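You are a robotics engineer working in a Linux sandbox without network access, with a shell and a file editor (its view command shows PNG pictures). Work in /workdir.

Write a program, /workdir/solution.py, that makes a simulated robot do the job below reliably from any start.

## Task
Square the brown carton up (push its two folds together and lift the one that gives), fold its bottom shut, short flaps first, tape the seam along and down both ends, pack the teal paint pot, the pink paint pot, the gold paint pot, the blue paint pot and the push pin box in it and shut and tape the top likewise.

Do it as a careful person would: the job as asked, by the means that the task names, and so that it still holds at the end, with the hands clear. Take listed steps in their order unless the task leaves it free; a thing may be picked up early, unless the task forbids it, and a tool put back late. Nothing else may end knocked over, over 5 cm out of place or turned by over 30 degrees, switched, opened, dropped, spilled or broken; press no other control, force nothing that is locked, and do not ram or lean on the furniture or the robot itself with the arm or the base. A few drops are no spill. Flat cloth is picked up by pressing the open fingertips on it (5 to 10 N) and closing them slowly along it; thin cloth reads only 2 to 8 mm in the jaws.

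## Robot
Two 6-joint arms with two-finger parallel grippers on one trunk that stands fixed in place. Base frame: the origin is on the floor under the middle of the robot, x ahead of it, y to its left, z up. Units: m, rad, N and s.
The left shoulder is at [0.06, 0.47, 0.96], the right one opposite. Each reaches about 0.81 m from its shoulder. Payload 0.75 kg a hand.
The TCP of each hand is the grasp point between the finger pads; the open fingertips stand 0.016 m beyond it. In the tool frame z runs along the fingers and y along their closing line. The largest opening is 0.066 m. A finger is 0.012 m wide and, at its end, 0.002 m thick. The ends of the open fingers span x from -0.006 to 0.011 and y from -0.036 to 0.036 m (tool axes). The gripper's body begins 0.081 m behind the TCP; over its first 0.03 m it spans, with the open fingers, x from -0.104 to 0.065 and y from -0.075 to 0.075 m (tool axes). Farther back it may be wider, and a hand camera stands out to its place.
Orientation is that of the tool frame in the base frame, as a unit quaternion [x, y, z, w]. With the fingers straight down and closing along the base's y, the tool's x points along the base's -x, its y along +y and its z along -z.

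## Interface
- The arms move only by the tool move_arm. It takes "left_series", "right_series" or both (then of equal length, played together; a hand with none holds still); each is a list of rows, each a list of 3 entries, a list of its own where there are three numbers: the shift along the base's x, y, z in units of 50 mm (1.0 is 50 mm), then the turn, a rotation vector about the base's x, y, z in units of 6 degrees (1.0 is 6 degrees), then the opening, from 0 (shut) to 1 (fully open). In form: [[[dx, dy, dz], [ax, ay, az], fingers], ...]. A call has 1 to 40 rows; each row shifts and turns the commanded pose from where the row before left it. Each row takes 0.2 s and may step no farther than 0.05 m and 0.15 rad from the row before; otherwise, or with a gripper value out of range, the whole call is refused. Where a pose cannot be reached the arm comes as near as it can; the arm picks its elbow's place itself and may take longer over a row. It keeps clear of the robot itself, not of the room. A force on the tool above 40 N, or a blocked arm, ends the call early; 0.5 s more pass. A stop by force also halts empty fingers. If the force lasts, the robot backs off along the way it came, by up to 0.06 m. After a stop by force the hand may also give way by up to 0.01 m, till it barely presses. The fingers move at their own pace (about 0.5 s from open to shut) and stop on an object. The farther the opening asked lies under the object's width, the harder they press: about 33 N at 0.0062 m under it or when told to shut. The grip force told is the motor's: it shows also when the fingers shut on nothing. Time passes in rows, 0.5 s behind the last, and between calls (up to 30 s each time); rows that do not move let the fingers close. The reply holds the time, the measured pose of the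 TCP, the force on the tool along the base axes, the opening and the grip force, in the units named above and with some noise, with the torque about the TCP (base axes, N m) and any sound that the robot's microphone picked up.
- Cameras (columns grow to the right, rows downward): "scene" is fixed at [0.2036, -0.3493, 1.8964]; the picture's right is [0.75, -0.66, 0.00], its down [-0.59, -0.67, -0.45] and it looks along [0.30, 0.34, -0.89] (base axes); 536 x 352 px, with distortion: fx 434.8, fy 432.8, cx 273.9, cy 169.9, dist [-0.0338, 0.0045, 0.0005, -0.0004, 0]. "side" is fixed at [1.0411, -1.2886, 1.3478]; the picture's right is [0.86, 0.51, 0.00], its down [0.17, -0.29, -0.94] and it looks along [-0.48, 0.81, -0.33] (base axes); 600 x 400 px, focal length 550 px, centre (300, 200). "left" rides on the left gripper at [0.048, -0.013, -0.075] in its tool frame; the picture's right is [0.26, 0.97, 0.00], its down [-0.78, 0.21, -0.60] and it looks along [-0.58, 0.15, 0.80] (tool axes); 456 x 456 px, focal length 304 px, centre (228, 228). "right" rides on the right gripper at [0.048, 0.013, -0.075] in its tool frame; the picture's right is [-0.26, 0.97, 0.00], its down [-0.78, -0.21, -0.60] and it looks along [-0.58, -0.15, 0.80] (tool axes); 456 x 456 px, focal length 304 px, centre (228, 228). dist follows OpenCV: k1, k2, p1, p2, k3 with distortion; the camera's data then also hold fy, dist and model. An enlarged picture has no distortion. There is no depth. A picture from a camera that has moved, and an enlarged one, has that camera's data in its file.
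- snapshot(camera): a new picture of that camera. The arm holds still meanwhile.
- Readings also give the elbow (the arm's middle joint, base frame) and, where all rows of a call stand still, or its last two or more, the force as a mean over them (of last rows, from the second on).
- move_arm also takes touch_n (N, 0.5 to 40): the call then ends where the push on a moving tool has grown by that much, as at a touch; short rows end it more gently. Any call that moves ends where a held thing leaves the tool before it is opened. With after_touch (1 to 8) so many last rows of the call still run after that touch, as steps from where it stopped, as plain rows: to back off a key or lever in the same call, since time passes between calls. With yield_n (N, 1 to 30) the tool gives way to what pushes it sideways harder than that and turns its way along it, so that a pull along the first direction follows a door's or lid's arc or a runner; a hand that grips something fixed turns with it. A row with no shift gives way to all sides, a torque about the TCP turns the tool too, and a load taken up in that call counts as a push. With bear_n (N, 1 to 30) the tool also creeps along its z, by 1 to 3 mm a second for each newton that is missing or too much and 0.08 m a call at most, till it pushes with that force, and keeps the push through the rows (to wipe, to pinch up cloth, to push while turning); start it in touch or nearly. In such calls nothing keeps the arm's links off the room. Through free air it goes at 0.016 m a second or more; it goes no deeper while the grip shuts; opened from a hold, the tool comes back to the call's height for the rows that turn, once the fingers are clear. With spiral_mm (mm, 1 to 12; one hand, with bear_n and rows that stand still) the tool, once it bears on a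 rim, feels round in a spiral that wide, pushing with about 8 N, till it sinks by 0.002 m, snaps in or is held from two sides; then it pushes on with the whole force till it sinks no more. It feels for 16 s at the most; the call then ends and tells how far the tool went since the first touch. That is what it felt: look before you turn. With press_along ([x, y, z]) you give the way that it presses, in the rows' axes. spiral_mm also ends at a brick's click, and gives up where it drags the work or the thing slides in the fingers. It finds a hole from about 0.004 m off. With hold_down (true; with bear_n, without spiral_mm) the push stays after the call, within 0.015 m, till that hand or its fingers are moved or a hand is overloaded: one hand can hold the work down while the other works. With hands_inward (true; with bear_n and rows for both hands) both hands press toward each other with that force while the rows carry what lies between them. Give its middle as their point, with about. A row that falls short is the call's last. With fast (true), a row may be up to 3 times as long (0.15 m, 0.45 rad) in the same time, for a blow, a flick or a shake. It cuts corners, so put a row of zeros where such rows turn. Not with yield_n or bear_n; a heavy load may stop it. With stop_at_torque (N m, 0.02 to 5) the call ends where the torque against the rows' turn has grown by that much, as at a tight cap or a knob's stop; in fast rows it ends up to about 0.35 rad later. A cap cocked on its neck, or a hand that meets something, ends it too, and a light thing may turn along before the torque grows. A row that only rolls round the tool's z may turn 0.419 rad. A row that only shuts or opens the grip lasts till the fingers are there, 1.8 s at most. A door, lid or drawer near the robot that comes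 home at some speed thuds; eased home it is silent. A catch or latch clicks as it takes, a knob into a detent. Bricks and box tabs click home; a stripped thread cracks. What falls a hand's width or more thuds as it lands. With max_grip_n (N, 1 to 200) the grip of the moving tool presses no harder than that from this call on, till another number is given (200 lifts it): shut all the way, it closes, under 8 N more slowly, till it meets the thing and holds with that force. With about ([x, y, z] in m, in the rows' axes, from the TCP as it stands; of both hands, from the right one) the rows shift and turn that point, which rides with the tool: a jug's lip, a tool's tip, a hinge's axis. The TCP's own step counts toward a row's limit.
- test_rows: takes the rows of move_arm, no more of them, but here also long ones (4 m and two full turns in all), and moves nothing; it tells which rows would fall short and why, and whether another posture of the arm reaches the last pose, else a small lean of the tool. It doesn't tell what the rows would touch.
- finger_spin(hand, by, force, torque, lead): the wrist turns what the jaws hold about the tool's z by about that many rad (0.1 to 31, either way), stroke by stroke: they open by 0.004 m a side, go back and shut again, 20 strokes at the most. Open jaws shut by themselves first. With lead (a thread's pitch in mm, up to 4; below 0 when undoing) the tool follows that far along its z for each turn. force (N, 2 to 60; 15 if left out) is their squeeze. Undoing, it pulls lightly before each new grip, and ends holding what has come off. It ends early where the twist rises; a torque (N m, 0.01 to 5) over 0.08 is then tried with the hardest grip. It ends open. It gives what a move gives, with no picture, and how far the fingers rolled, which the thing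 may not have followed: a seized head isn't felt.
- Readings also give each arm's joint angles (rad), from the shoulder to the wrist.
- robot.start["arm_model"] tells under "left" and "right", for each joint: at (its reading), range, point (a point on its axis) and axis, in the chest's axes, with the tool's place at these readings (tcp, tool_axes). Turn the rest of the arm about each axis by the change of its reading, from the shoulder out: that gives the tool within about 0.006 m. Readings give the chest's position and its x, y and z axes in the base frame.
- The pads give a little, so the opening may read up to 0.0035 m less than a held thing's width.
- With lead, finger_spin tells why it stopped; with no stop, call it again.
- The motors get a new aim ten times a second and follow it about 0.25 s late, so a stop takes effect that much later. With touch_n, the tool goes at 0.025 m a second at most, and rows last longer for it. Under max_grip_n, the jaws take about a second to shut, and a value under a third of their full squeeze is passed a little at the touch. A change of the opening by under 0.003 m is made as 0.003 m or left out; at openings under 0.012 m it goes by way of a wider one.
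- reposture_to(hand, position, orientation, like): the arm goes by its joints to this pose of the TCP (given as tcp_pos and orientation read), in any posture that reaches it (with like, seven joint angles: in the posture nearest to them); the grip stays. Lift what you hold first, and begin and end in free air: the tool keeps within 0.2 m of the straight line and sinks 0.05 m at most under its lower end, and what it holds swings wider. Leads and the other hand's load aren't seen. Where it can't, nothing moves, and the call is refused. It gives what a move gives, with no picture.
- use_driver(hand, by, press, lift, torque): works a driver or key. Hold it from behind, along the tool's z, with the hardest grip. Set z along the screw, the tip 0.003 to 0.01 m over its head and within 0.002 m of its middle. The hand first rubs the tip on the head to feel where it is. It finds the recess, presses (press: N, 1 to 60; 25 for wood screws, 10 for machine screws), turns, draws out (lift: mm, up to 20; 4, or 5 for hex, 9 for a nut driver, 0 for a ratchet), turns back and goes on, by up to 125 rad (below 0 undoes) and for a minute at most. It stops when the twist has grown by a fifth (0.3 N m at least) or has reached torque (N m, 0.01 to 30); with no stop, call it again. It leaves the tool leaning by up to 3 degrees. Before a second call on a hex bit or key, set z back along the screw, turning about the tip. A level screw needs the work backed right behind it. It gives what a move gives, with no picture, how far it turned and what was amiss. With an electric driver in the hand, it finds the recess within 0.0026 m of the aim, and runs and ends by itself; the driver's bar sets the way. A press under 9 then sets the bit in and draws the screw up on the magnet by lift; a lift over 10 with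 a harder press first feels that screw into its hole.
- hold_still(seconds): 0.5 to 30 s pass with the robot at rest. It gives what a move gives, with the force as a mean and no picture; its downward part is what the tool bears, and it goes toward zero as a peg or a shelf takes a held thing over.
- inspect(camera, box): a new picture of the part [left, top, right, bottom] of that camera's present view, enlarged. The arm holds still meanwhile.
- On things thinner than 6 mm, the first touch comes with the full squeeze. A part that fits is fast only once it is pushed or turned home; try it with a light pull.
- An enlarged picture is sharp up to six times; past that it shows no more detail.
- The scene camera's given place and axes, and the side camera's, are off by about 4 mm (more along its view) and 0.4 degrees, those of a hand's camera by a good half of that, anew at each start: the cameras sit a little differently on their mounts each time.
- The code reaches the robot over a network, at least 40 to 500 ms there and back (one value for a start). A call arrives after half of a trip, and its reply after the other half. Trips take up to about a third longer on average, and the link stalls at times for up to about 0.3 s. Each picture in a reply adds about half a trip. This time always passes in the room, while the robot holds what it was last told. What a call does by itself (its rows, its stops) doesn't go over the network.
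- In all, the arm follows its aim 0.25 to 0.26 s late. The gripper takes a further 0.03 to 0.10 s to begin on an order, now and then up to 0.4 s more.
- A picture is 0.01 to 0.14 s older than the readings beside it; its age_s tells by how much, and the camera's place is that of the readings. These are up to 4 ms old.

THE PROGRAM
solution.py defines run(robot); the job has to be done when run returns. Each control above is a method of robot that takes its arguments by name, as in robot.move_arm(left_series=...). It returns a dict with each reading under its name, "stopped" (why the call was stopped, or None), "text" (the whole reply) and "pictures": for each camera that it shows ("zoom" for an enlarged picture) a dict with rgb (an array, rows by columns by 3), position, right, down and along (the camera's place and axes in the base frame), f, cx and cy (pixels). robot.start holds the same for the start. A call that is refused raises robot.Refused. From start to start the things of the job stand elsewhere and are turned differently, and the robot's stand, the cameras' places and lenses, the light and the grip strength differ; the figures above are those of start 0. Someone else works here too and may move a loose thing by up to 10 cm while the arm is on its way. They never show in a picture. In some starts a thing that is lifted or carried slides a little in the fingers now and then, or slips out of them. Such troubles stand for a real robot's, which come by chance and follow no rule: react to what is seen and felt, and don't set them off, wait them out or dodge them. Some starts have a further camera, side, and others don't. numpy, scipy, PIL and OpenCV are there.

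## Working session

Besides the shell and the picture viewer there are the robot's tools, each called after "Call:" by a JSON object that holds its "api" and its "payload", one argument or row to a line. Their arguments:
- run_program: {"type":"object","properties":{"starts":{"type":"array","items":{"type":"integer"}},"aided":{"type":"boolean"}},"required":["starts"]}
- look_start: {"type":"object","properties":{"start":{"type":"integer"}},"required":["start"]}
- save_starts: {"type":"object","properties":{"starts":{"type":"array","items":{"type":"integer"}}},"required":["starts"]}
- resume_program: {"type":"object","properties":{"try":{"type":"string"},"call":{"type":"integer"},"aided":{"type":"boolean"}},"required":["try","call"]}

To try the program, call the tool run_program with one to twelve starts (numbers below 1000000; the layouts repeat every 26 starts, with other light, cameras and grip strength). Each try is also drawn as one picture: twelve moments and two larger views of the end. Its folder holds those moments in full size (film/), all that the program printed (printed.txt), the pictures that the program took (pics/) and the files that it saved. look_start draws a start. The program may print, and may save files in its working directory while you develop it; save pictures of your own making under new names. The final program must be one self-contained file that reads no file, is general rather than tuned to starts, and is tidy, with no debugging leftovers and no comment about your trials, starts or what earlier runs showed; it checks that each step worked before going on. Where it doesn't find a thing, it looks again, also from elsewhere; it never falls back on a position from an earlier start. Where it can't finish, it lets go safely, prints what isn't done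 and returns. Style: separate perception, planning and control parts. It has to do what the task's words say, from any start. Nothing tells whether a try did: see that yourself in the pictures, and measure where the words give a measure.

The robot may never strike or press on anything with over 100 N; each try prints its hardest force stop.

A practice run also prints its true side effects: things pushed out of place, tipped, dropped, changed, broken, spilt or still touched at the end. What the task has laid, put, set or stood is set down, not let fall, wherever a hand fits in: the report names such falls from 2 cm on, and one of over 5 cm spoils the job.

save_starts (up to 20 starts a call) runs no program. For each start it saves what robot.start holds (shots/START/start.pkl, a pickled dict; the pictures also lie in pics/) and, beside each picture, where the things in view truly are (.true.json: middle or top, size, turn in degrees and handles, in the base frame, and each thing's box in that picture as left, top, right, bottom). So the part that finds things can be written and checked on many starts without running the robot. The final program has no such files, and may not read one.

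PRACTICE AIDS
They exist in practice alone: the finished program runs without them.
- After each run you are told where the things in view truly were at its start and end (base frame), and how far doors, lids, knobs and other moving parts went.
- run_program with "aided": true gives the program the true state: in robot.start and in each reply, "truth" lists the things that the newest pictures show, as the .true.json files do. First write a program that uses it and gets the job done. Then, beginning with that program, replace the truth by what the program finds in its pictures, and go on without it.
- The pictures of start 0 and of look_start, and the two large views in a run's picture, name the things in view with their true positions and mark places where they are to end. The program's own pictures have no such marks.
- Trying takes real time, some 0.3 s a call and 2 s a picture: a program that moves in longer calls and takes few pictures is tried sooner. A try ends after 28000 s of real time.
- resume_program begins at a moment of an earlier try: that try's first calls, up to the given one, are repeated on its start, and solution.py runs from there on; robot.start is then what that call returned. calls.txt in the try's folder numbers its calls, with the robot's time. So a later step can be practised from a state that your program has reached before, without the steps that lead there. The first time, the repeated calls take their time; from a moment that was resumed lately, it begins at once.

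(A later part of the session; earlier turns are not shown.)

```bash
cd /workdir; cat src/a_geometry.py src/b_things.py
```

```text
import copy
import itertools
import math
from math import radians as rad

import cv2
import numpy as np
from scipy.spatial.transform import Rotation

# ======================================================================================
# Geometry
# ======================================================================================

EX, EY, UP = np.eye(3)
HANDS = ("left", "right")


class Trouble(Exception):
    """A step did not work, or cannot be done."""


def vec(*numbers):
    return np.array(numbers, float)


def degrees(*span):
    return np.radians(np.arange(*span))


def unit(v):
    return np.asarray(v, float) / np.linalg.norm(v)


def level(v):
    """The horizontal part of a vector."""
    return vec(v[0], v[1], 0.0)


def heading(azimuth):
    return vec(math.cos(azimuth), math.sin(azimuth), 0)


def wrap(angle):
    return (angle + np.pi) % (2 * np.pi) - np.pi


def turn(rotvec):
    """Rotation matrix of a rotation vector."""
    return cv2.Rodrigues(np.asarray(rotvec, float))[0]


def rotvec_of(matrix):
    return Rotation.from_matrix(matrix).as_rotvec()


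def turn_about(axis, angles):
    """Rotation matrices about the x, y or z axis (0, 1, 2) for an array of angles."""
    angles = np.asarray(angles, float)
    i, j = (axis + 1) % 3, (axis + 2) % 3
    out = np.zeros(angles.shape + (3, 3))
    out[..., axis, axis] = 1
    out[..., i, i] = out[..., j, j] = np.cos(angles)
    out[..., j, i] = np.sin(angles)
    out[..., i, j] = -np.sin(angles)
    return out


def tool_axes(fingers, closing):
    """Tool orientation with the fingers along one way, closing as nearly as can be along another."""
    z = unit(fingers)
    y = unit(closing - z * (closing @ z))
    return np.column_stack([np.cross(y, z), y, z])


class Pose:
    """A position p and an orientation R. `a @ b` chains poses, `a(points)` maps points."""

    def __init__(self, p=(0, 0, 0), R=np.eye(3)):
        self.p, self.R = np.array(p, float), np.array(R, float)

    @staticmethod
    def on_level(x, y, z, yaw):
        return Pose((x, y, z), turn_about(2, yaw))

    @property
    def yaw(self):
        return math.atan2(self.R[1, 0], self.R[0, 0])

    def __matmul__(self, other):
        return Pose(self(other.p), self.R @ other.R)

    def __call__(self, points):
        return np.asarray(points, float) @ self.R.T + self.p

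    def inverse(self):
        return Pose(-self.R.T @ self.p, self.R.T)

    def shifted(self, by):
        return Pose(self.p + by, self.R)

    def turned(self, rotvec, about=None):
        about = self.p if about is None else about
        R = turn(rotvec)
        return Pose(about + R @ (self.p - about), R @ self.R)

    def gap_to(self, other):
        """The shift and the rotation vector that lead from this pose to the other, as six numbers."""
        return np.r_[other.p - self.p, rotvec_of(other.R @ self.R.T)]

    def moved(self, gap):
        return Pose(self.p + gap[:3], turn(gap[3:]) @ self.R)


class Box:
    """A cuboid, or the drum round its z axis: the pose of its middle, its half sizes and its colour's name."""

    def __init__(self, name, pose, half, colour=None, drum=False):
        self.name, self.pose, self.half, self.colour, self.drum = name, pose, np.array(half, float), colour, drum

    @staticmethod
    def between(name, frame, low, high, colour=None, drum=False):
        low, high = np.array(low, float), np.array(high, float)
        return Box(name, Pose(frame((low + high) / 2), frame.R), np.abs(high - low) / 2, colour, drum)


class Boxes:
    """Many cuboids, for distances and lines of sight."""

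    def __init__(self, boxes):
        self.list = list(boxes)
        self.p = np.array([b.pose.p for b in self.list]).reshape(-1, 3)
        self.R = np.array([b.pose.R for b in self.list]).reshape(-1, 3, 3)
        self.half = np.array([b.half for b in self.list]).reshape(-1, 3)
        self.drum = np.array([b.drum for b in self.list], bool)

    def local(self, points):
        """The points in each box's own frame: (..., boxes, 3)."""
        flat = points.reshape(-1, 3) @ self.R.transpose(1, 0, 2).reshape(3, -1)
        return flat.reshape(points.shape[:-1] + (-1, 3)) - np.einsum("bi,bij->bj", self.p, self.R)

    def distance(self, points):
        """Signed distance from each point to each box: (..., boxes)."""
        over = np.abs(self.local(points))
        over[..., self.drum, 0] = np.hypot(over[..., self.drum, 0], over[..., self.drum, 1])
        over[..., self.drum, 1] = -1
        over -= self.half
        outside = np.maximum(over, 0)
        return np.sqrt(np.einsum("...i,...i", outside, outside)) + np.minimum(over.max(-1), 0)

    def pierced(self, eye, points):
        """Where each line from the eye through a point enters each box, as a share of the way (inf: nowhere)."""
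        start = self.local(eye)
        way = self.local(points) - start
        way[np.abs(way) < 1e-9] = 1e-9
        a, b = (-self.half - start) / way, (self.half - start) / way
        enter, leave = np.minimum(a, b), np.maximum(a, b)
        from_axis, flat = start[self.drum, :2], way[..., self.drum, :2]
        middle = -(from_axis * flat).sum(-1) / (flat ** 2).sum(-1)
        spare = self.half[self.drum, 0] ** 2 - ((from_axis + middle[..., None] * flat) ** 2).sum(-1)
        chord = np.sqrt(np.maximum(spare, 0) / (flat ** 2).sum(-1))
        enter[..., self.drum, :2], leave[..., self.drum, :2] = (middle - chord)[..., None], (middle + chord)[..., None]
        enter, leave = enter.max(-1), leave.min(-1)
        return np.where((enter < leave) & (leave > 0), enter, np.inf)


# ======================================================================================
# The robot's build
# ======================================================================================

SHOULDER = {"left": vec(0.06, 0.47, 0.96), "right": vec(0.06, -0.47, 0.96)}
UPPER_ARM, FOREARM, HAND_LENGTH = vec(0.06, 0, 0.30), 0.30, 0.20
JOINT_AXES = (2, 1, 1, 2, 1, 2)
SAFE_LOW, SAFE_HIGH = vec(-2.0, -1.5, 0.42, -3.0, 0.25, -3.02), vec(2.0, 1.17, 2.75, 3.0, 2.15, 3.02)
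FULL_OPENING = 0.066
FINGERTIP = 0.015
DECK = Box.between("deck", Pose(), (-0.35, -0.8, 0.75), (0.18, 0.8, 0.833))


def finger_balls(opening):
    """Balls (x, y, z, radius) in the tool frame that fill the two fingers."""
    balls = []
    for depth in (0.003, 0.012, 0.024, 0.038, 0.054, 0.070, 0.086):
        radius = min(max(0.002, 0.001 + 0.21 * depth), 0.015)
        across = min(0.006 + 0.34 * depth, 0.030) - radius
        for side, x in itertools.product((-1, 1), (-across, 0, across)):
            balls.append((x + 0.002, side * (opening / 2 + radius * 0.8), FINGERTIP - depth, radius))
    return np.array(balls)


FINGER_BALLS = len(finger_balls(0))
PALM_BALLS = np.array(
    [(x, y, -0.093, 0.016) for x in (-0.022, 0.016) for y in np.linspace(-0.062, 0.062, 6)]
    + [(0, 0, -0.128, 0.038), (0, 0, -0.165, 0.036), (0, 0, -0.2, 0.04), (0.048, 0, -0.087, 0.02)]
    + [(-0.088, y, z, 0.026) for y in (-0.007, 0.007) for z in (-0.114, -0.128)] + [(-0.05, 0, -0.14, 0.024)])
FOREARM_BALLS = np.array([(0, 0, 0.05 * (i + 1), r) for i, r in enumerate((0.05, 0.035, 0.035, 0.046, 0.048))])
UPPER_ARM_BALLS = np.array([(0, 0, z, 0.045) for z in (0.08, 0.15, 0.22, 0.29)] + [(0.06, 0, 0.3, 0.065)])
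NO_LOAD = np.zeros((0, 4))


def joint_margin(q):
    """How far the joints keep inside their range, and from the stretched arm and the straight wrist."""
    return np.minimum(q - SAFE_LOW, SAFE_HIGH - q).min(-1)


class Linkage:
    """One arm's geometry. `error` holds how far its joints' zeros (6), its shoulder (3) and its camera (6) are off."""

    DOUBT = np.r_[0.012, 0.008, 0.008, 0.04, 0.025, 0.04, [0.004] * 3, [0.0025] * 3, [0.004] * 3]

    def __init__(self, hand, error=np.zeros(15)):
        self.zero, self.shoulder, self.camera_error = error[:6], SHOULDER[hand] + error[6:9], error[9:]

    def chain(self, q):
        """For joint readings (..., 6): the orientation behind each joint, and the elbow, the wrist and the TCP."""
        q = q + self.zero
        frames = list(itertools.accumulate((turn_about(a, q[..., i]) for i, a in enumerate(JOINT_AXES)), np.matmul))
        elbow = self.shoulder + frames[1] @ UPPER_ARM
        wrist = elbow + frames[2][..., 2] * FOREARM
        return frames, elbow, wrist, wrist + frames[5][..., 2] * HAND_LENGTH

    def pose(self, q):
        frames, _, _, tcp = self.chain(q)
        return Pose(tcp, frames[5])

    def joints(self, poses):
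        """Joint readings (n, 6) for poses, elbow up and wrist bent the usual way; NaN where out of reach."""
        R = np.array([pose.R for pose in poses])
        x, y, z = (np.array([pose.p for pose in poses]) - R[..., 2] * HAND_LENGTH - self.shoulder).T
        upper, crank = math.hypot(UPPER_ARM[0], UPPER_ARM[2]), math.atan2(UPPER_ARM[0], UPPER_ARM[2])
        cosine = (x * x + y * y + z * z - upper ** 2 - FOREARM ** 2) / (2 * upper * FOREARM)
        bend = np.arccos(np.where(np.abs(cosine) <= 1, cosine, np.nan))
        waist = np.arctan2(y, x)
        lift = np.arctan2(np.hypot(x, y), z) - np.arctan2(FOREARM * np.sin(bend), upper + FOREARM * cosine)
        M = np.swapaxes(turn_about(2, waist) @ turn_about(1, lift + bend), -1, -2) @ R
        return wrap(np.column_stack([waist, lift - crank, bend + crank, np.arctan2(M[:, 1, 2], M[:, 0, 2]),
                                     np.arccos(np.clip(M[:, 2, 2], -1, 1)), np.arctan2(M[:, 2, 1], -M[:, 2, 0])]) - self.zero)

    def track(self, poses):
        """Joint readings along a row of poses, or None where the arm cannot follow it in one sweep."""
        q = self.joints(poses)
        return q if joint_margin(q).min() >= 0 and np.abs(np.diff(q, axis=0)).max(initial=0) < 2.5 else None

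    def balls(self, q, opening, load=NO_LOAD):
        """Middles (..., n, 3) and radii (n) of balls that fill the fingers, a load, the palm and the arm, in order."""
        frames, elbow, _, tcp = self.chain(q)
        parts = [(np.vstack([finger_balls(opening), load, PALM_BALLS]), frames[5], tcp),
                 (FOREARM_BALLS, frames[2], elbow), (UPPER_ARM_BALLS, frames[1], self.shoulder)]
        middles = [balls[:, :3] @ np.swapaxes(R, -1, -2) + origin[..., None, :] for balls, R, origin in parts]
        return np.concatenate(middles, -2), np.concatenate([balls[:, 3] for balls, _, _ in parts])

    def torques(self, q, force, place=None, joints=6):
        """The torques about the first so many joints of a force that acts at a place, or at the TCP."""
        frames, elbow, wrist, tcp = self.chain(q)
        levers = (tcp if place is None else place) - np.array([self.shoulder, self.shoulder, elbow, wrist, wrist, wrist])
        axes = np.array([frame[:, axis] for frame, axis in zip(frames, JOINT_AXES)])
        return (axes * np.cross(levers, force)).sum(1) * (np.arange(6) < joints)

    def sag(self, q):
        """How far the soft joints give under the arm's own weight."""
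        _, elbow, wrist, tcp = self.chain(q)
        weights = ((7.8, 0.7 * elbow + 0.3 * self.shoulder, 2), (7.2, 0.37 * elbow + 0.63 * wrist, 3),
                   (6.4, 0.55 * wrist + 0.45 * tcp, 5))
        return sum(self.torques(q, -UP * newtons, *where) for newtons, *where in weights) * (0, 0.0029, 0.0029, 0.017, 0.009, 0)


# ======================================================================================
# The things of the job
# ======================================================================================

USUAL_TABLE = 0.74                  # a first guess of the table's height
BOARD = 0.0034                      # thickness of the card
HALF_LENGTH, HALF_WIDTH = 0.105, 0.075
LONG_HINGE, SHORT_HINGE = 0.048, 0.044
FLAP, SLOT = 0.076, 0.003
WALLS = ("front", "right", "back", "left")
LONG_WALLS, SHORT_WALLS = ("front", "back"), ("left", "right")
BOTTOM, TOP = 1, -1

POTS = ("teal paint pot", "pink paint pot", "gold paint pot", "blue paint pot")
PINS, GUN, LEAFLET, CARTON = "push pin box", "tape gun", "leaflet", "carton"
ITEMS = POTS + (PINS,)
GUN_MIDDLE, ROLLER, ROLLER_RADIUS = 0.029, vec(0.1415, -0.0505, 0), 0.012
LEAN = Pose(R=turn_about(1, 0.49))


def drum(x, y, radius, low, high, colour=None):
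    return Box.between(None, Pose(), (x - radius, y - radius, low), (x + radius, y + radius, high), colour, True)


def cuboid(low, high, colour=None, frame=Pose()):
    return Box.between(None, frame, low, high, colour)


SHAPES = {name: [drum(0, 0, 0.0255, 0.027, 0.0395, name.split()[0]), drum(0, 0, 0.024, 0, 0.027)] for name in POTS}
SHAPES[PINS] = [cuboid((-0.025, -0.0375, 0), (0.025, 0.0375, 0.034), "purple")]
SHAPES[GUN] = [cuboid((-0.154, -0.030, -0.016), (-0.0226, -0.008, 0.016), "red"),
               drum(0.0373, 0.0102, 0.0525, -0.023, 0.025, "tape"), drum(0.0373, 0.0102, 0.034, 0.024, 0.028, "hub"),
               drum(*ROLLER[:2], ROLLER_RADIUS, -0.025, 0.025), cuboid((-0.025, -0.055, -GUN_MIDDLE), (0.14, 0.0, -0.025))]
SHAPES[LEAFLET] = [cuboid((0, -0.21, 0), (0.002, 0.21, 0.1), "print", LEAN),
                   cuboid((0, -0.21, 0.1), (0.002, 0.21, 0.304), None, LEAN),
                   cuboid((0.004, -0.21, 0), (0.06, 0.21, 0.25), None, LEAN), cuboid((0.1, -0.21, 0), (0.193, 0.21, 0.17))]


class Thing:
    """A loose thing of one of the known shapes."""

    def __init__(self, name, pose):
        self.name, self.pose = name, pose

    def changed(self, pose):
        return Thing(self.name, pose)

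    def slid(self, x, y, angle):
        return self.changed(self.pose.moved(vec(x, y, 0, 0, 0, angle)))

    def spread(self, shift, angle):
        """How far each of the six numbers of its pose may be off, if it has slid and turned on the table by so much."""
        return vec(shift, shift, 0, 0, 0, angle * (self.name not in POTS))

    def boxes(self):
        return [Box(self.name, self.pose @ part.pose, part.half, part.colour, part.drum) for part in SHAPES[self.name]]


class Carton(Thing):
    """Four walls and eight flaps. Its frame lies in its middle, x along the long walls, z from top to bottom.

    `corner` is the angle between the front and the left wall; a flap's angle is 0 in line with its wall
    and a right angle when shut. Flaps are named (wall, end), the end being BOTTOM or TOP.
    """

    def __init__(self, pose, corner, flaps=None):
        super().__init__(CARTON, pose)
        self.corner = corner
        self.flaps = dict(flaps or {(wall, end): 0.0 for wall in WALLS for end in (-1, 1)})

    def changed(self, pose=None, corner=None, flaps=None):
        """Lying, it keeps its front wall on the table when its corner changes."""
        pose, corner = pose or self.pose, self.corner if corner is None else corner
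        if abs(pose.R[2, 2]) < 0.5:
            pose = pose @ Pose((heading(corner) - heading(self.corner)) * HALF_WIDTH)
        return Carton(pose, corner, {**self.flaps, **(flaps or {})})

    @property
    def upper_end(self):
        return BOTTOM if self.pose.R[2, 2] > 0 else TOP

    def wall_frame(self, wall):
        """In the middle of a wall's inner face: x along it, y inward, z toward the bottom."""
        slant = heading(self.corner)
        middle, yaw = {"front": (-slant * HALF_WIDTH, 0), "back": (slant * HALF_WIDTH, np.pi),
                           "right": (EX * HALF_LENGTH, self.corner),
                           "left": (-EX * HALF_LENGTH, self.corner + np.pi)}[wall]
        return self.pose @ Pose.on_level(*middle, yaw)

    def flap_frame(self, wall, end, angle=None):
        """In the middle of a flap's hinge: x along the hinge, y toward its inner face, `end` * z along the flap."""
        angle = self.flaps[wall, end] if angle is None else angle
        hinge = LONG_HINGE if wall in LONG_WALLS else SHORT_HINGE
        return self.wall_frame(wall) @ Pose((0, -BOARD / 2, end * hinge), turn_about(0, -end * angle))

    def boxes(self):
        out = []
        for wall in WALLS:
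            half, hinge = (HALF_LENGTH, LONG_HINGE) if wall in LONG_WALLS else (HALF_WIDTH, SHORT_HINGE)
            out.append(Box.between(wall, self.wall_frame(wall), (-half, -BOARD, -hinge), (half, 0, hinge), "card"))
            for end in (-1, 1):
                out.append(Box.between((wall, end), self.flap_frame(wall, end), (SLOT - half, -BOARD / 2, 0),
                                       (half - SLOT, BOARD / 2, end * FLAP), "card"))
        return out


def flat_carton(x, y, yaw, table, corner=rad(2)):
    """The carton lying on its front wall, whose middle is at x, y; yaw is the way from its left to its right fold."""
    front = Pose.on_level(x, y, table + BOARD, yaw) @ Pose(R=turn_about(0, np.pi / 2))
    return Carton(front @ Pose(heading(corner) * HALF_WIDTH), corner)


def as_delivered(name, table):
    """A thing in the state in which it awaits the robot, put at the origin."""
    if name == CARTON:
        return flat_carton(0, 0, rad(-90), table)
    return Thing(name, Pose((0, 0, table + GUN_MIDDLE * (name == GUN))))


def standing_carton(x, y, yaw, table, corner=np.pi / 2):
    """The carton standing bottom up on its open top flaps."""
    return Carton(Pose.on_level(x, y, table + LONG_HINGE + FLAP, yaw), corner)
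```

```bash
cd /workdir; cat src/c_vision.py src/d_finding.py
```

```text
# ======================================================================================
# Perception: pictures, and fitting models to their edges
# ======================================================================================

TABLE_RGB = vec(0.505, 0.563, 0.636)
COLOURS = {  # hue, how far it may stray, least and most saturation, least brightness
    "card": (33, 14, 0.24, 0.85, 0.10), "tape": (29, 12, 0.53, 1.0, 0.15), "red": (2, 12, 0.40, 1.0, 0.18),
    "hub": (3, 12, 0.42, 1.0, 0.18), "teal": (183, 16, 0.45, 1.0, 0.25), "pink": (330, 20, 0.33, 1.0, 0.30),
    "gold": (47, 13, 0.50, 1.0, 0.35), "blue": (214, 14, 0.47, 1.0, 0.25), "purple": (275, 38, 0.14, 1.0, 0.12),
    "table": (213, 25, 0.11, 0.42, 0.15), "print": (35, 30, 0.0, 0.9, 0.15), "paper": (0, 200, -1, 0.11, 0.3)}


def likeness(rgb, colour):
    """How much pixels (RGB, 0 to 1) look like a named colour, from 0 to 1."""
    hue, stray, palest, deepest, darkest = COLOURS[colour]
    hsv = cv2.cvtColor(np.float32(rgb).reshape(-1, 1, 3), cv2.COLOR_RGB2HSV).reshape(rgb.shape)
    off = np.abs((hsv[..., 0] - hue + 180) % 360 - 180)
    margins = ((stray - off) / 6, (hsv[..., 1] - palest) / 0.08, (deepest - hsv[..., 1]) / 0.08 + (deepest == 1),
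               (hsv[..., 2] - darkest) / 0.05)
    like = np.clip(np.minimum.reduce(margins) + 0.5, 0, 1)
    return np.maximum(like, likeness(rgb, "paper")) if colour == "print" else like


class View:
    """A picture with its camera (x right, y down, z ahead), and the balls of the robot that hide parts of it."""

    def __init__(self, picture, pose, hiding=(np.zeros((0, 3)), np.zeros(0)), gain=1.0):
        self.rgb = cv2.GaussianBlur(np.float32(picture["rgb"] / 255 * gain), (0, 0), 0.8)
        self.pose, self.hiding = pose, hiding
        self.focal, self.centre = picture["f"], vec(picture["cx"], picture["cy"]) - 0.5
        self.size = vec(*self.rgb.shape[1::-1])

    def project(self, points, pose=None):
        """Pixel places and depths."""
        local = (pose or self.pose).inverse()(points)
        return self.centre + self.focal * local[..., :2] / np.maximum(local[..., 2:], 1e-4), local[..., 2]

    def rays(self, pixels, pose=None):
        flat = (np.asarray(pixels, float) - self.centre) / self.focal
        return np.concatenate([flat, np.ones_like(flat[..., :1])], -1) @ (pose or self.pose).R.T

    def at_height(self, pixels, z):
        rays = self.rays(pixels)
        return self.pose.p + rays * (z - self.pose.p[2]) / rays[..., 2:]

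    def colours_at(self, pixels):
        grid = np.float32(pixels).reshape(-1, pixels.shape[-2], 2)
        return cv2.remap(self.rgb, grid, None, cv2.INTER_LINEAR).reshape(pixels.shape[:-1] + (3,))

    def shows(self, points, pose=None, border=3):
        """Which points lie in the picture and are not hidden by the robot."""
        pixels, depth = self.project(points, pose)
        seen = (depth > 0.02) & np.all((pixels > border) & (pixels < self.size - 1 - border), -1)
        way, balls = self.rays(pixels) * depth[..., None], self.hiding[0] - self.pose.p
        length = np.linalg.norm(way, axis=-1, keepdims=True)
        along = (way / length) @ balls.T
        aside = (balls ** 2).sum(-1) - along ** 2
        return seen & ~np.any((along > 0) & (along < length) & (aside < self.hiding[1] ** 2), -1)


def prism_edges(corners):
    """The edges of a prism of half height 1 over a polygon: their ends and the normals of the faces beside them."""
    following = np.roll(corners, -1, 0)
    sides = np.c_[following[:, 1] - corners[:, 1], corners[:, 0] - following[:, 0], np.zeros(len(corners))]
    edges = []
    for a, b, side, before in zip(corners, following, sides, np.roll(sides, 1, 0)):
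        edges += [((*a, z), (*b, z), side, UP * z) for z in (-1, 1)] + [((*a, -1), (*a, 1), side, before)]
    return np.array(edges, float).transpose(1, 0, 2)


CUBOID_EDGES = prism_edges(np.array([(1, 1), (-1, 1), (-1, -1), (1, -1)]))
DRUM_EDGES = prism_edges(np.array([(math.cos(a), math.sin(a)) for a in np.arange(32) * np.pi / 16]))


class Outline:
    """Points on the visible outlines of coloured boxes, each with the way out of its box in the picture."""

    def __init__(self, view, camera, boxes, spacing=9.0):
        found = [self.of_box(view, camera, box, spacing) + (i,) for i, box in enumerate(boxes.list) if box.colour]
        local, along = (np.vstack([f[k] for f in found]) for k in (0, 1))
        index = np.concatenate([np.full(len(f[0]), f[2]) for f in found])
        points = np.einsum("nij,nj->ni", boxes.R[index], local) + boxes.p[index]
        outward = np.cross(along, points - camera.p)
        outward *= np.sign(np.einsum("ni,ni->n", outward, points - boxes.p[index]))[:, None]
        normal = (outward @ camera.R)[:, :2]
        normal /= np.linalg.norm(normal, axis=1, keepdims=True) + 1e-12
        pixels, depth = view.project(points, camera)
        hidden = boxes.pierced(camera.p, points)
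        hidden[np.arange(len(index)), index] = np.inf
        keep = view.shows(points, camera) & ((1 - hidden.min(1)) * depth < 0.001)
        beyond = boxes.pierced(camera.p, camera.p + view.rays(pixels + 2.5 * normal, camera) * depth[:, None])
        behind, step = beyond.argmin(1), (beyond.min(1) - 1) * depth
        colours = np.array([box.colour or "" for box in boxes.list])
        inner = np.isfinite(step) & (colours[behind] == colours[index])
        faces = np.einsum("bij,bj->bi", boxes.R, np.eye(3)[boxes.half.argmin(1)])
        flush = np.abs(np.einsum("ni,ni->n", faces[behind], faces[index])) > 0.9
        keep &= ~(inner & flush & (step < 0.012))
        self.local, self.index, self.normal, self.inner = local[keep], index[keep], normal[keep], inner[keep]
        self.pixels, self.depth, self.colour = pixels[keep], depth[keep], colours[index[keep]]

    @staticmethod
    def of_box(view, camera, box, spacing):
        a, b, one, other = DRUM_EDGES if box.drum else CUBOID_EDGES
        eye = box.pose.inverse()(camera.p) / box.half
        rim = (((eye - a) * one).sum(1) > 0) != (((eye - a) * other).sum(1) > 0)
        a, b = a[rim] * box.half, b[rim] * box.half
        step = max(spacing * np.linalg.norm(box.pose.p - camera.p) / view.focal, 0.003)
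        counts = np.maximum(np.round(np.linalg.norm(b - a, axis=1) / step).astype(int), int(box.drum))
        edge = np.repeat(np.arange(len(a)), counts)
        share = (np.arange(len(edge)) - np.repeat(np.cumsum(counts) - counts, counts) + 0.5) / counts[edge]
        return a[edge] + (b - a)[edge] * share[:, None], (b - a)[edge] @ box.pose.R.T

    def points(self, boxes):
        return np.einsum("nij,nj->ni", boxes.R[self.index], self.local) + boxes.p[self.index]

    def search(self, view, reach):
        """The likeliest edge within `reach` pixels of each point: how far outward it lies, and how clear it is."""
        offsets = np.arange(-math.ceil(reach.max()) - 4, math.ceil(reach.max()) + 5)
        along = self.normal[:, ::-1] * (-1, 1)
        line = self.pixels[:, None] + offsets[:, None] * self.normal[:, None]
        profile = sum(view.colours_at(line + k * along[:, None]) for k in (-2, 0, 2)) / 3
        like = np.zeros(profile.shape[:2])
        for colour in set(self.colour):
            like[self.colour == colour] = likeness(profile[self.colour == colour], colour)
        change = np.linalg.norm(profile[:, 2:] - profile[:, :-2], axis=-1)[:, 2:-2]
        inside, outside = like[:, :-6], like[:, 6:]
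        brightness = profile.max(-1)
        fits = np.where(self.inner[:, None], inside * outside, inside * (1 - outside) * (brightness[:, 6:] > 0.13))
        clear = fits * np.minimum(change / (0.25 * brightness[:, 3:-3] + 0.02), 1 + change)
        offsets = offsets[3:-3]
        inside_picture = np.all((line[:, 3:-3] > 3) & (line[:, 3:-3] < view.size - 4), -1)
        peak = (change[:, 1:-1] >= change[:, :-2]) & (change[:, 1:-1] > change[:, 2:]) & inside_picture[:, 1:-1]
        near = np.exp(-(offsets[1:-1] / reach[:, None]) ** 2) * (np.abs(offsets[1:-1]) <= reach[:, None])
        score = peak * clear[:, 1:-1] * near
        rows, best = np.arange(len(score)), score.argmax(1) + 1
        low, top, high = (change[rows, best + k] for k in (-1, 0, 1))
        shift = np.clip(0.5 * (high - low) / (2 * top - low - high + 1e-9), -0.5, 0.5)
        return offsets[best] + shift, np.minimum(clear[rows, best], 1) * (score.max(1) > 0.05)


class Fit:
    """The numbers of a model that make its outline lie on the edges in some views.

    `model(x)` gives the boxes and the pose of each view's camera; `spread` tells how far each number may be off.
    """

    def __init__(self, views, model, guess, spread, rounds=7):
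        guess, spread = np.array(guess, float), np.array(spread, float)
        self.x, doubt = guess.copy(), np.diag(spread ** 2)
        for _ in range(rounds):
            slopes, offsets, clear, widths, inner = self.measure(views, model, spread, doubt)
            self.seen = len(offsets)
            step = np.zeros(len(guess))
            for narrowing in (1.0, 0.6, 0.35, 0.2, 0.12, 0.0):
                scale = np.maximum(widths * narrowing, 0.8)
                weight = clear * np.where(inner, 0.3, 1) / (1 + ((offsets - slopes @ step) / scale) ** 2) ** 2 / scale ** 2
                self.knowledge = slopes.T @ (slopes * weight[:, None]) / 6
                step = np.linalg.solve(self.knowledge + np.diag(spread ** -2.0),
                                       slopes.T @ (weight * offsets) / 6 + (guess - self.x) / spread ** 2)
            self.x += step
            self.doubt = np.linalg.inv(self.knowledge + np.diag(spread ** -2.0))
            doubt = doubt * 0.3 + self.doubt
        close = (np.abs(offsets - slopes @ step) < 2) & (clear > 0.15)
        self.matched = int(close.sum())
        self.share = float(close[~inner].sum() / max((~inner).sum(), 1))

    def measure(self, views, model, spread, doubt):
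        boxes, cameras = model(self.x)
        nudged = [model(self.x + nudge) for nudge in np.diag(spread * 1e-3)]
        columns = [(np.zeros((0, len(spread))), np.zeros(0), np.zeros(0), np.zeros(0), np.zeros(0, bool))]
        for k, view in enumerate(views):
            outline = Outline(view, cameras[k], boxes)
            if not len(outline.index):
                continue
            moved = np.array([view.project(outline.points(b), c[k])[0] - outline.pixels for b, c in nudged])
            slopes = np.einsum("pni,ni->np", moved, outline.normal) / (spread * 1e-3)
            widths = np.clip(np.sqrt(np.einsum("np,pq,nq->n", slopes, doubt, slopes)), 1.5, 35)
            columns.append((slopes, *outline.search(view, 2 * widths + 1), widths, outline.inner))
        return (np.concatenate(column) for column in zip(*columns))


# ======================================================================================
# Perception: finding and measuring things
# ======================================================================================

def level_grid(low, high, z, cell):
    x, y = np.meshgrid(*(np.arange(a, b + cell / 2, cell) for a, b in zip(low, high)), indexing="ij")
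    return np.stack([x, y, np.full_like(x, z)], -1)


def white_balance(view):
    """The gains that give the table top its true colour in a camera's pictures, if this one shows enough of it."""
    points = level_grid((0.3, -0.5), (0.7, 0.5), USUAL_TABLE, 0.01)
    rgb = view.colours_at(view.project(points)[0])
    hue, saturation, brightness = np.moveaxis(cv2.cvtColor(rgb, cv2.COLOR_RGB2HSV), -1, 0)
    bluish = view.shows(points) & (np.abs(hue - 210) < 40) & (saturation > 0.04) & (saturation < 0.55) & (brightness > 0.25)
    return TABLE_RGB / np.median(rgb[bluish], 0) if bluish.sum() > 60 else None


def best_match(view, thing, middle, reach, angles):
    """The thing, slid to within reach (x, y) of a middle and turned by one of the angles, that best matches a picture.

    Also gives how well the poorest of its colours matches, from 0 to 1.
    """
    thing = thing.slid(*(middle - thing.pose.p[:2]), 0)
    boxes = Boxes(thing.boxes())
    z = np.mean([box.pose.p[2] + np.abs(box.pose.R[2]) @ box.half / 2 for box in boxes.list if box.colour])
    size = (np.linalg.norm(boxes.p - thing.pose.p, axis=1) + np.linalg.norm(boxes.half, axis=1)).max()
    cell = max(0.003, size / 45)
    edge = cell * math.ceil(size / cell + 6)
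    patch, field = (level_grid(middle - half, middle + half, z, cell) for half in (edge, edge + reach))
    rgb = view.colours_at(view.project(field)[0])
    likes = {colour: likeness(rgb, colour) for colour in {box.colour for box in boxes.list} - {None}}
    trials = []
    for angle in angles:
        boxes = Boxes(thing.slid(0, 0, angle).boxes())
        hits = boxes.pierced(view.pose.p, patch)
        anything = np.isfinite(hits.min(-1))
        matches = []
        for colour, like in likes.items():
            inside = anything & np.array([box.colour == colour for box in boxes.list])[hits.argmin(-1)]
            rim = (cv2.dilate(np.uint8(inside), np.ones((9, 9), np.uint8)) > 0) & ~anything
            stencil = np.float32(inside / max(inside.sum(), 1) - rim / max(rim.sum(), 1))
            matches.append(cv2.matchTemplate(like, stencil, cv2.TM_CCORR))
        total = sum(matches)
        at = np.unravel_index(total.argmax(), total.shape)
        trials.append((total[at], thing.slid(*(cell * vec(*at) - reach), angle), min(float(match[at]) for match in matches)))
    return max(trials, key=lambda trial: trial[0])[1:]


def locate(view, thing, middle, reach, angles):
    """Like best_match; the search is repeated close by, as a thing's look depends on its place."""
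    thing, _ = best_match(view, thing, vec(*middle), vec(*reach), angles)
    thing, _ = best_match(view, thing, thing.pose.p[:2], vec(0.06, 0.06), vec(*angles) - angles[len(angles) // 2])
    return best_match(view, thing, thing.pose.p[:2], vec(0.02, 0.02), (0, -0.04, 0.04)[:len(angles)])


def measure(views, thing, around, pose_spread, corner=0.0, flaps=None):
    """Fits a thing to pictures. The spreads tell how far its pose (six numbers), corner and flaps may be off.

    Gives the thing and its Fit. The boxes `around` may hide parts of it.
    """
    flaps = flaps or {}
    spread = np.r_[pose_spread, corner, list(flaps.values())]
    free = spread > 0
    plain = [Box(box.name, box.pose, box.half, None, box.drum) for box in around]

    def varied(x):
        change = np.zeros(len(spread))
        change[free] = x
        if not free[6:].any():
            return thing.changed(thing.pose.moved(change[:6]))
        return thing.changed(thing.pose.moved(change[:6]), thing.corner + change[6],
                             {flap: thing.flaps[flap] + by for flap, by in zip(flaps, change[7:])})

    fit = Fit(views, lambda x: (Boxes(varied(x).boxes() + plain), [view.pose for view in views]), np.zeros(free.sum()), spread[free])
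    return varied(fit.x), fit


def bare_table(view, spots):
    """Which of some spots have table top all round them."""
    points = spots[:, None] + level_grid((-0.04, -0.04), (0.04, 0.04), 0, 0.01).reshape(-1, 3)
    like = likeness(view.colours_at(view.project(points)[0]), "table")
    return (like * view.shows(points)).mean(1) > 0.75


def calibrate(carton, table, scene, shots):
    """Fits the flat carton, the table's height and the errors of the scene camera and of both arms to pictures.

    Each shot is a hand's view with that hand, its joint readings and the camera's pose in the tool frame.
    """
    front = carton.wall_frame("front")

    def parts(x):
        return flat_carton(*x[:4]), x[3], x[4:10], {"left": Linkage("left", x[10:25]), "right": Linkage("right", x[25:40])}

    def model(x):
        flat, _, scene_error, linkages = parts(x)
        cameras = [linkages[hand].pose(q) @ mount.moved(linkages[hand].camera_error) for _, hand, q, mount in shots]
        return Boxes(flat.boxes()), [scene.pose.moved(scene_error)] + cameras

    fit = Fit([scene] + [shot[0] for shot in shots], model, np.r_[front.p[:2], front.yaw, table, np.zeros(36)],
              np.r_[0.012, 0.012, 0.03, 0.01, [0.004] * 3, [0.007] * 3, Linkage.DOUBT, Linkage.DOUBT], rounds=11)
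    return parts(fit.x), fit
```

```bash
cd /workdir; cat src/e_planning.py src/f_steps.py
```

```text
# ======================================================================================
# Planning: where an arm may go
# ======================================================================================

def between(start, end, step=0.02, step_angle=0.1):
    """Poses on the straight way from one pose (left out) to another."""
    gap = start.gap_to(end)
    count = max(1, math.ceil(max(np.linalg.norm(gap[:3]) / step, np.linalg.norm(gap[3:]) / step_angle) - 1e-6))
    return [start.moved(gap * (i + 1) / count) for i in range(count)]


def through(poses, step=0.02, step_angle=0.1):
    """Poses on the straight ways through a row of poses."""
    return [poses[0]] + [p for a, b in zip(poses, poses[1:]) for p in between(a, b, step, step_angle)]


def ball_gap(one, other):
    """The least distance between two sets of balls (middles, radii); the middles may have leading axes."""
    squares = ((one[0] ** 2).sum(-1)[..., :, None] + (other[0] ** 2).sum(-1)[..., None, :]
               - 2 * one[0] @ np.swapaxes(other[0], -1, -2))
    return (np.sqrt(np.maximum(squares, 0)) - one[1][:, None] - other[1]).min((-1, -2))


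class World:
    """What is known of the table and the things on it."""

    def __init__(self):
        self.table, self.things = USUAL_TABLE, {}

    def __getitem__(self, name):
        return self.things[name]

    def put(self, thing):
        self.things[thing.name] = thing
        return thing

    def boxes(self, *without):
        table = Box.between("table", Pose(), (0.1, -1, self.table - 0.2), (1.2, 1, self.table))
        return [DECK, table] + [box for name, thing in self.things.items() if name not in without for box in thing.boxes()]


class Room:
    """What one arm, with its opening and its load, has to keep clear of.

    The fingers and the load may meet the boxes whose names are in `touching`.
    """

    def __init__(self, linkage, opening, boxes, other_arm=None, load=NO_LOAD, touching=()):
        self.linkage, self.opening, self.load, self.other_arm = linkage, opening, load, other_arm
        self.boxes = Boxes(boxes)
        self.touched = np.array([box.name in touching for box in self.boxes.list], bool)

    def carrying(self, load):
        room = copy.copy(self)
        room.load = load
        return room

    def balls(self, q):
        return self.linkage.balls(q, self.opening, self.load)

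    def clearance(self, q):
        """The least gap at each set of joint readings."""
        middles, radii = self.balls(q)
        gaps = self.boxes.distance(middles) - radii[:, None]
        gaps[..., :FINGER_BALLS + len(self.load), self.touched] = np.inf
        least = gaps.min((-1, -2))
        hand, upper = FINGER_BALLS + len(self.load) + len(PALM_BALLS), len(UPPER_ARM_BALLS)
        least = np.minimum(least, ball_gap((middles[..., :hand, :], radii[:hand]), (middles[..., -upper:, :], radii[-upper:])))
        if self.other_arm is not None:
            least = np.minimum(least, ball_gap((middles, radii), self.other_arm) - 0.005)
        return least


class Route:
    """A search for a clear way between two sets of joint angles."""

    WEIGHT = vec(1.0, 1.0, 0.8, 0.45, 0.45, 0.3)

    def __init__(self, room, start, goal, margin=0.035):
        self.room, self.start, self.goal, self.margin = room, start, goal, margin
        self.ends = [(q, float(room.clearance(q)) - 0.002) for q in (start, goal)]
        self.random = np.random.default_rng(0)

    @staticmethod
    def span(a, b):
        return np.linalg.norm((a - b) * Route.WEIGHT, axis=-1)

    def is_clear(self, a, b):
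        """Near the two ends less than the full margin will do, as they may lie close to things."""
        q = np.linspace(a, b, int(self.span(a, b) / 0.035) + 2)
        needed = np.minimum.reduce([np.full(len(q), self.margin)] + [gap + 0.06 * self.span(q, end) for end, gap in self.ends])
        return all(np.all(self.room.clearance(q[k::3]) >= needed[k::3]) for k in range(min(3, len(q))))

    def find(self):
        if self.is_clear(self.start, self.goal):
            return [self.start, self.goal]
        trees = [[(self.start, None)], [(self.goal, None)]]
        low = np.maximum(np.minimum(self.start, self.goal) - 0.7, SAFE_LOW)
        high = np.minimum(np.maximum(self.start, self.goal) + 0.7, SAFE_HIGH)
        for attempt in range(1500):
            growing, waiting = trees[attempt % 2], trees[1 - attempt % 2]
            if not self.grow(growing, self.random.uniform(low, high), self.random.uniform(0.08, 0.5)):
                continue
            if self.grow(waiting, growing[-1][0], np.inf):
                return self.shortened(self.branch(trees[0])[::-1] + self.branch(trees[1])[1:])
        raise Trouble("no clear way for the arm")

    def grow(self, tree, toward, longest):
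        spans = self.span(np.array([q for q, _ in tree]), toward)
        near = int(spans.argmin())
        q = tree[near][0] + (toward - tree[near][0]) * min(1, longest / max(spans[near], 1e-9))
        clear = self.is_clear(tree[near][0], q)
        if clear:
            tree.append((q, near))
        return clear

    @staticmethod
    def branch(tree):
        out, at = [], len(tree) - 1
        while at is not None:
            out.append(tree[at][0])
            at = tree[at][1]
        return out

    def shortened(self, way):
        for _ in range(2):
            way = [way[0]] + [q for a, b in zip(way, way[1:]) for q in np.linspace(a, b, 4)[1:]]
            short, at = [way[0]], 0
            while at < len(way) - 1:
                at = next((k for k in range(len(way) - 1, at + 1, -1) if self.is_clear(way[at], way[k])), at + 1)
                short.append(way[at])
            way = short[::-1]
        return way


AS_GIVEN = (Pose(),)
EITHER_ROLL = (Pose(), Pose(R=turn_about(2, np.pi)))


def best_way(room, ways, start, least=0.003, rolls=EITHER_ROLL):
    """Of some ways (cost, poses), the one that the arm can follow with most room at least cost, or None.

    Each is tried with each roll of the tool; one that begins near the joint readings `start` is preferred.
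    """
    best, top = None, -np.inf
    for (cost, poses), roll in itertools.product(sorted(ways, key=lambda way: way[0]), rolls):
        if 2 - cost <= top:
            break
        way = [pose @ roll for pose in poses]
        q = room.linkage.track(way)
        if q is not None:
            q = room.linkage.track(through(way, 0.025, 0.2))
        if q is None:
            continue
        score = min(joint_margin(q).min() / 0.25, 1) - cost - 0.15 * min(Route.span(start, q[0]), 1)
        gap = room.clearance(q).min() if score + 1 > top else -np.inf
        if gap >= least and score + min(gap / 0.02, 1) > top:
            best, top = way, score + min(gap / 0.02, 1)
    return best


def filling(boxes):
    """Balls (x, y, z, radius) that fill boxes."""
    balls = []
    for box in boxes:
        radius = np.clip(box.half.min(), 0.008, 0.014)
        inset = np.maximum(box.half - radius, 0)
        points = np.array(list(itertools.product(*(np.linspace(-h, h, math.ceil(h / radius * 0.9) + 1) for h in inset))))
        if box.drum:
            points[:, :2] /= np.maximum(np.linalg.norm(points[:, :2], axis=1, keepdims=True) / inset[0], 1)
        balls += [(*point, radius) for point in box.pose(points)]
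    return np.array(balls)


def viewpoints(room, mount, point, distance, count, lean=0.55, axis=-UP, seed=0):
    """Joint readings, drawn at random, at which a hand's camera has a point well in view."""
    random = np.random.default_rng(seed)
    poses = []
    for _ in range(count):
        aside = random.normal(size=3)
        along = unit(axis + (aside - axis * (aside @ axis)) * lean)
        camera = Pose(point - along * distance * random.uniform(0.88, 1.12), tool_axes(along, random.normal(size=3)) @ turn((-0.33, 0, 0)))
        poses.append(camera @ mount.inverse())
    q = room.linkage.joints(poses)
    q = q[joint_margin(q) > 0.08]
    return q[room.clearance(q) > 0.04] if len(q) else q


def spread_out(q, count, start):
    """So many of the joint readings, as unlike each other as can be, in a short order from the start."""
    chosen = [q[np.abs(q[:, 3]).argmax()]]
    while len(chosen) < count:
        chosen.append(q[np.min([np.linalg.norm((q - c) * (2, 1, 1, 1, 1, 0.4), axis=1) for c in chosen], 0).argmax()])
    return min(itertools.permutations(chosen), key=lambda order: np.abs(np.diff([start, *order], axis=0)).max(1).sum())


# ======================================================================================
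# Planning: the hands' ways for each step
# ======================================================================================

FLAT_PLACE = (0.445, 0.10, rad(-96))        # x, y and yaw of the carton while it is squared,
STAND_PLACE = (0.42, -0.02, rad(-90))       # while it is stood up or turned over,
WORK_PLACE = (0.42, -0.04, rad(-35))        # and while it is shut and taped
WORK_SPACE = [cuboid((0.2, -0.21, 0), (0.62, 0.27, 1)), cuboid((0.38, -0.25, 0), (0.54, 0.34, 1)), drum(*WORK_PLACE[:2], 0.2, 0, 1)]
SQUARING = np.radians([2, 8, 16, 28, 42, 56, 70, 84])
FOLD_OPENING, PINCH_OPENING = 0.046, 0.04


def leaning(toward, angle):
    """The way down, leant toward a level direction."""
    return -UP * math.cos(angle) + toward * math.sin(angle)


def fingertips(point, axes):
    """The tool's pose with the middle of its fingertips at a point."""
    return Pose(point - axes[:, 2] * FINGERTIP, axes)


def backed(pose, by):
    return pose.shifted(-pose.R[:, 2] * by)


def pokes(leans=(0, 15, 30)):
    """Orientations of the tool for pressing down with shut fingers, each with its cost."""
    for lean in leans:
        for azimuth, roll in itertools.product(degrees(0, 360, 45) if lean else (0,), degrees(0, 180, 45)):
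            yield lean / 60, tool_axes(leaning(heading(azimuth), rad(lean)), heading(roll))


def grasp_ways(thing, lean):
    """Ways to take a pot or the pin box by its sides, with the fingers leant by so much."""
    height = 0.022 if thing.name == PINS else 0.030
    for azimuth in thing.pose.yaw + (vec(-90, 90) * rad(1) if thing.name == PINS else degrees(0, 360, 15)):
        grip = Pose(thing.pose.p + UP * height, tool_axes(leaning(heading(azimuth), lean), heading(azimuth + np.pi / 2)))
        yield 0, [backed(grip, 0.075), grip]


def free_spots(thing, hand, obstacles, keep_clear):
    """Places on the table, nearest first, where a thing is out of the way and can be taken from straight above."""
    spots = level_grid((0.33, -0.62), (0.62, 0.62), thing.pose.p[2], 0.025).reshape(-1, 3)
    middles = spots + UP * 0.02
    reach = np.linalg.norm((spots - SHOULDER[hand])[:, :2], axis=1)
    spots = spots[(reach < 0.56) & (Boxes(obstacles).distance(middles).min(1) > 0.075)
                  & (Boxes(keep_clear).distance(middles).min(1) > 0.05)]
    return spots[np.linalg.norm(spots - thing.pose.p, axis=1).argsort()]


def shifting_ways(thing, grip, spots, obstacles):
    """Ways to carry a thing from where it is gripped to one of some spots: just clear of the table where they are free."""
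    lines = thing.pose.p + UP * 0.02 + (spots - thing.pose.p) * np.linspace(0.2, 1, 12)[:, None, None]
    free = Boxes(obstacles).distance(lines).min((0, 2)) > 0.04
    for lift, chosen in ((0.009, spots[free][:25]), (0.048, spots[:10])):
        for spot, angle in itertools.product(chosen, np.radians((0, -35, 35, -70, 70))):
            end = grip.turned(UP * angle, thing.pose.p).shifted(spot - thing.pose.p)
            cost = np.linalg.norm(spot - thing.pose.p) * 4 + abs(angle) / 4 + lift * 30
            yield cost, [grip.shifted(UP * lift), end.shifted(UP * lift), end, backed(end, 0.06)]


def sliding_ways(carton, goal, hand):
    """Ways to press on the flat carton and to take it along to its goal."""
    start = carton.wall_frame("front")
    spot = vec(-0.055 if hand == "left" else 0.2, BOARD, 0)
    gap = start.gap_to(goal.wall_frame("front"))
    for cost, axes in pokes():
        poses = [fingertips(start.moved(gap * share)(spot), axes) for share in np.linspace(0, 1, 5)]
        yield cost, [poses[0].shifted(UP * 0.1)] + poses + [poses[-1].shifted(UP * 0.05)]


def fold_ways(carton, hand):
    """Ways for a hand at its fold of the flat carton: above it, beside it, then against it at each angle of SQUARING."""
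    front = carton.wall_frame("front")
    across, along, foot = front.R[:, 0], front.R[:, 2], front.p - UP * BOARD
    inward = across if hand == "left" else -across
    for slant in (20,) if hand == "left" else (40, 33):
        poses = []
        for corner in SQUARING:
            if hand == "left":
                tilt = max(rad(slant), corner - rad(38))
                fold = foot - across * (HALF_LENGTH + BOARD * math.sin(corner))
            else:
                tilt = rad(slant)
                fold = foot + across * (HALF_LENGTH + 0.151 * math.cos(corner) + BOARD * math.sin(corner))
                fold = fold + UP * max(0.151 * math.sin(corner) - 0.007, 0.001)
            tip = fold - inward * 0.006 * math.cos(tilt) + UP * 0.006 * math.sin(tilt)
            poses.append(fingertips(tip, tool_axes(leaning(inward, tilt), along)))
        beside = poses[0].shifted(-inward * 0.008)
        yield (40 - slant) / 15, [beside.shifted(UP * 0.09), beside] + poses


def raising_ways(carton):
    """Ways to pinch the lying carton's upper bottom flap and to stand the carton up by it."""
    flap = carton.flap_frame("back", BOTTOM, 0)
    hung = standing_carton(*STAND_PLACE, carton.wall_frame("front").p[2] - BOARD, rad(47)).flap_frame("back", BOTTOM, 0)
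    for pitch, yaw in itertools.product((20, 30, 40, 50), (15, 0, 30, 45)):
        grip = Pose((0.045, 0, 0.054), turn_about(1, -rad(yaw)) @ tool_axes(-UP, EY))
        pinch = (flap @ grip).turned(flap.R[:, 0] * rad(pitch))
        end = hung @ grip
        lifted = pinch.shifted(UP * 0.14 + level(end.p - pinch.p) * 0.3)
        yield pitch / 60 + abs(yaw - 15) / 150, [backed(pinch, 0.06), pinch, lifted, end.shifted(UP * 0.045), end, backed(end, 0.06)]


def steering_ways(cartons, hand):
    """Ways to pinch the upright short flap on a hand's side and to lead the carton through a row of states."""
    end = cartons[0].upper_end
    wall = min(SHORT_WALLS, key=lambda wall: np.linalg.norm(cartons[0].wall_frame(wall).p - SHOULDER[hand]))
    for lean in (0, 12, -12, 24, -24):
        grip = Pose((0, 0, end * 0.057), turn_about(1, rad(lean)) @ tool_axes(-UP * end, EY))
        poses = [carton.flap_frame(wall, end, 0) @ grip for carton in cartons]
        yield abs(lean) / 50, [poses[0].shifted(UP * 0.07)] + poses + [poses[-1].shifted(UP * 0.055)]
```

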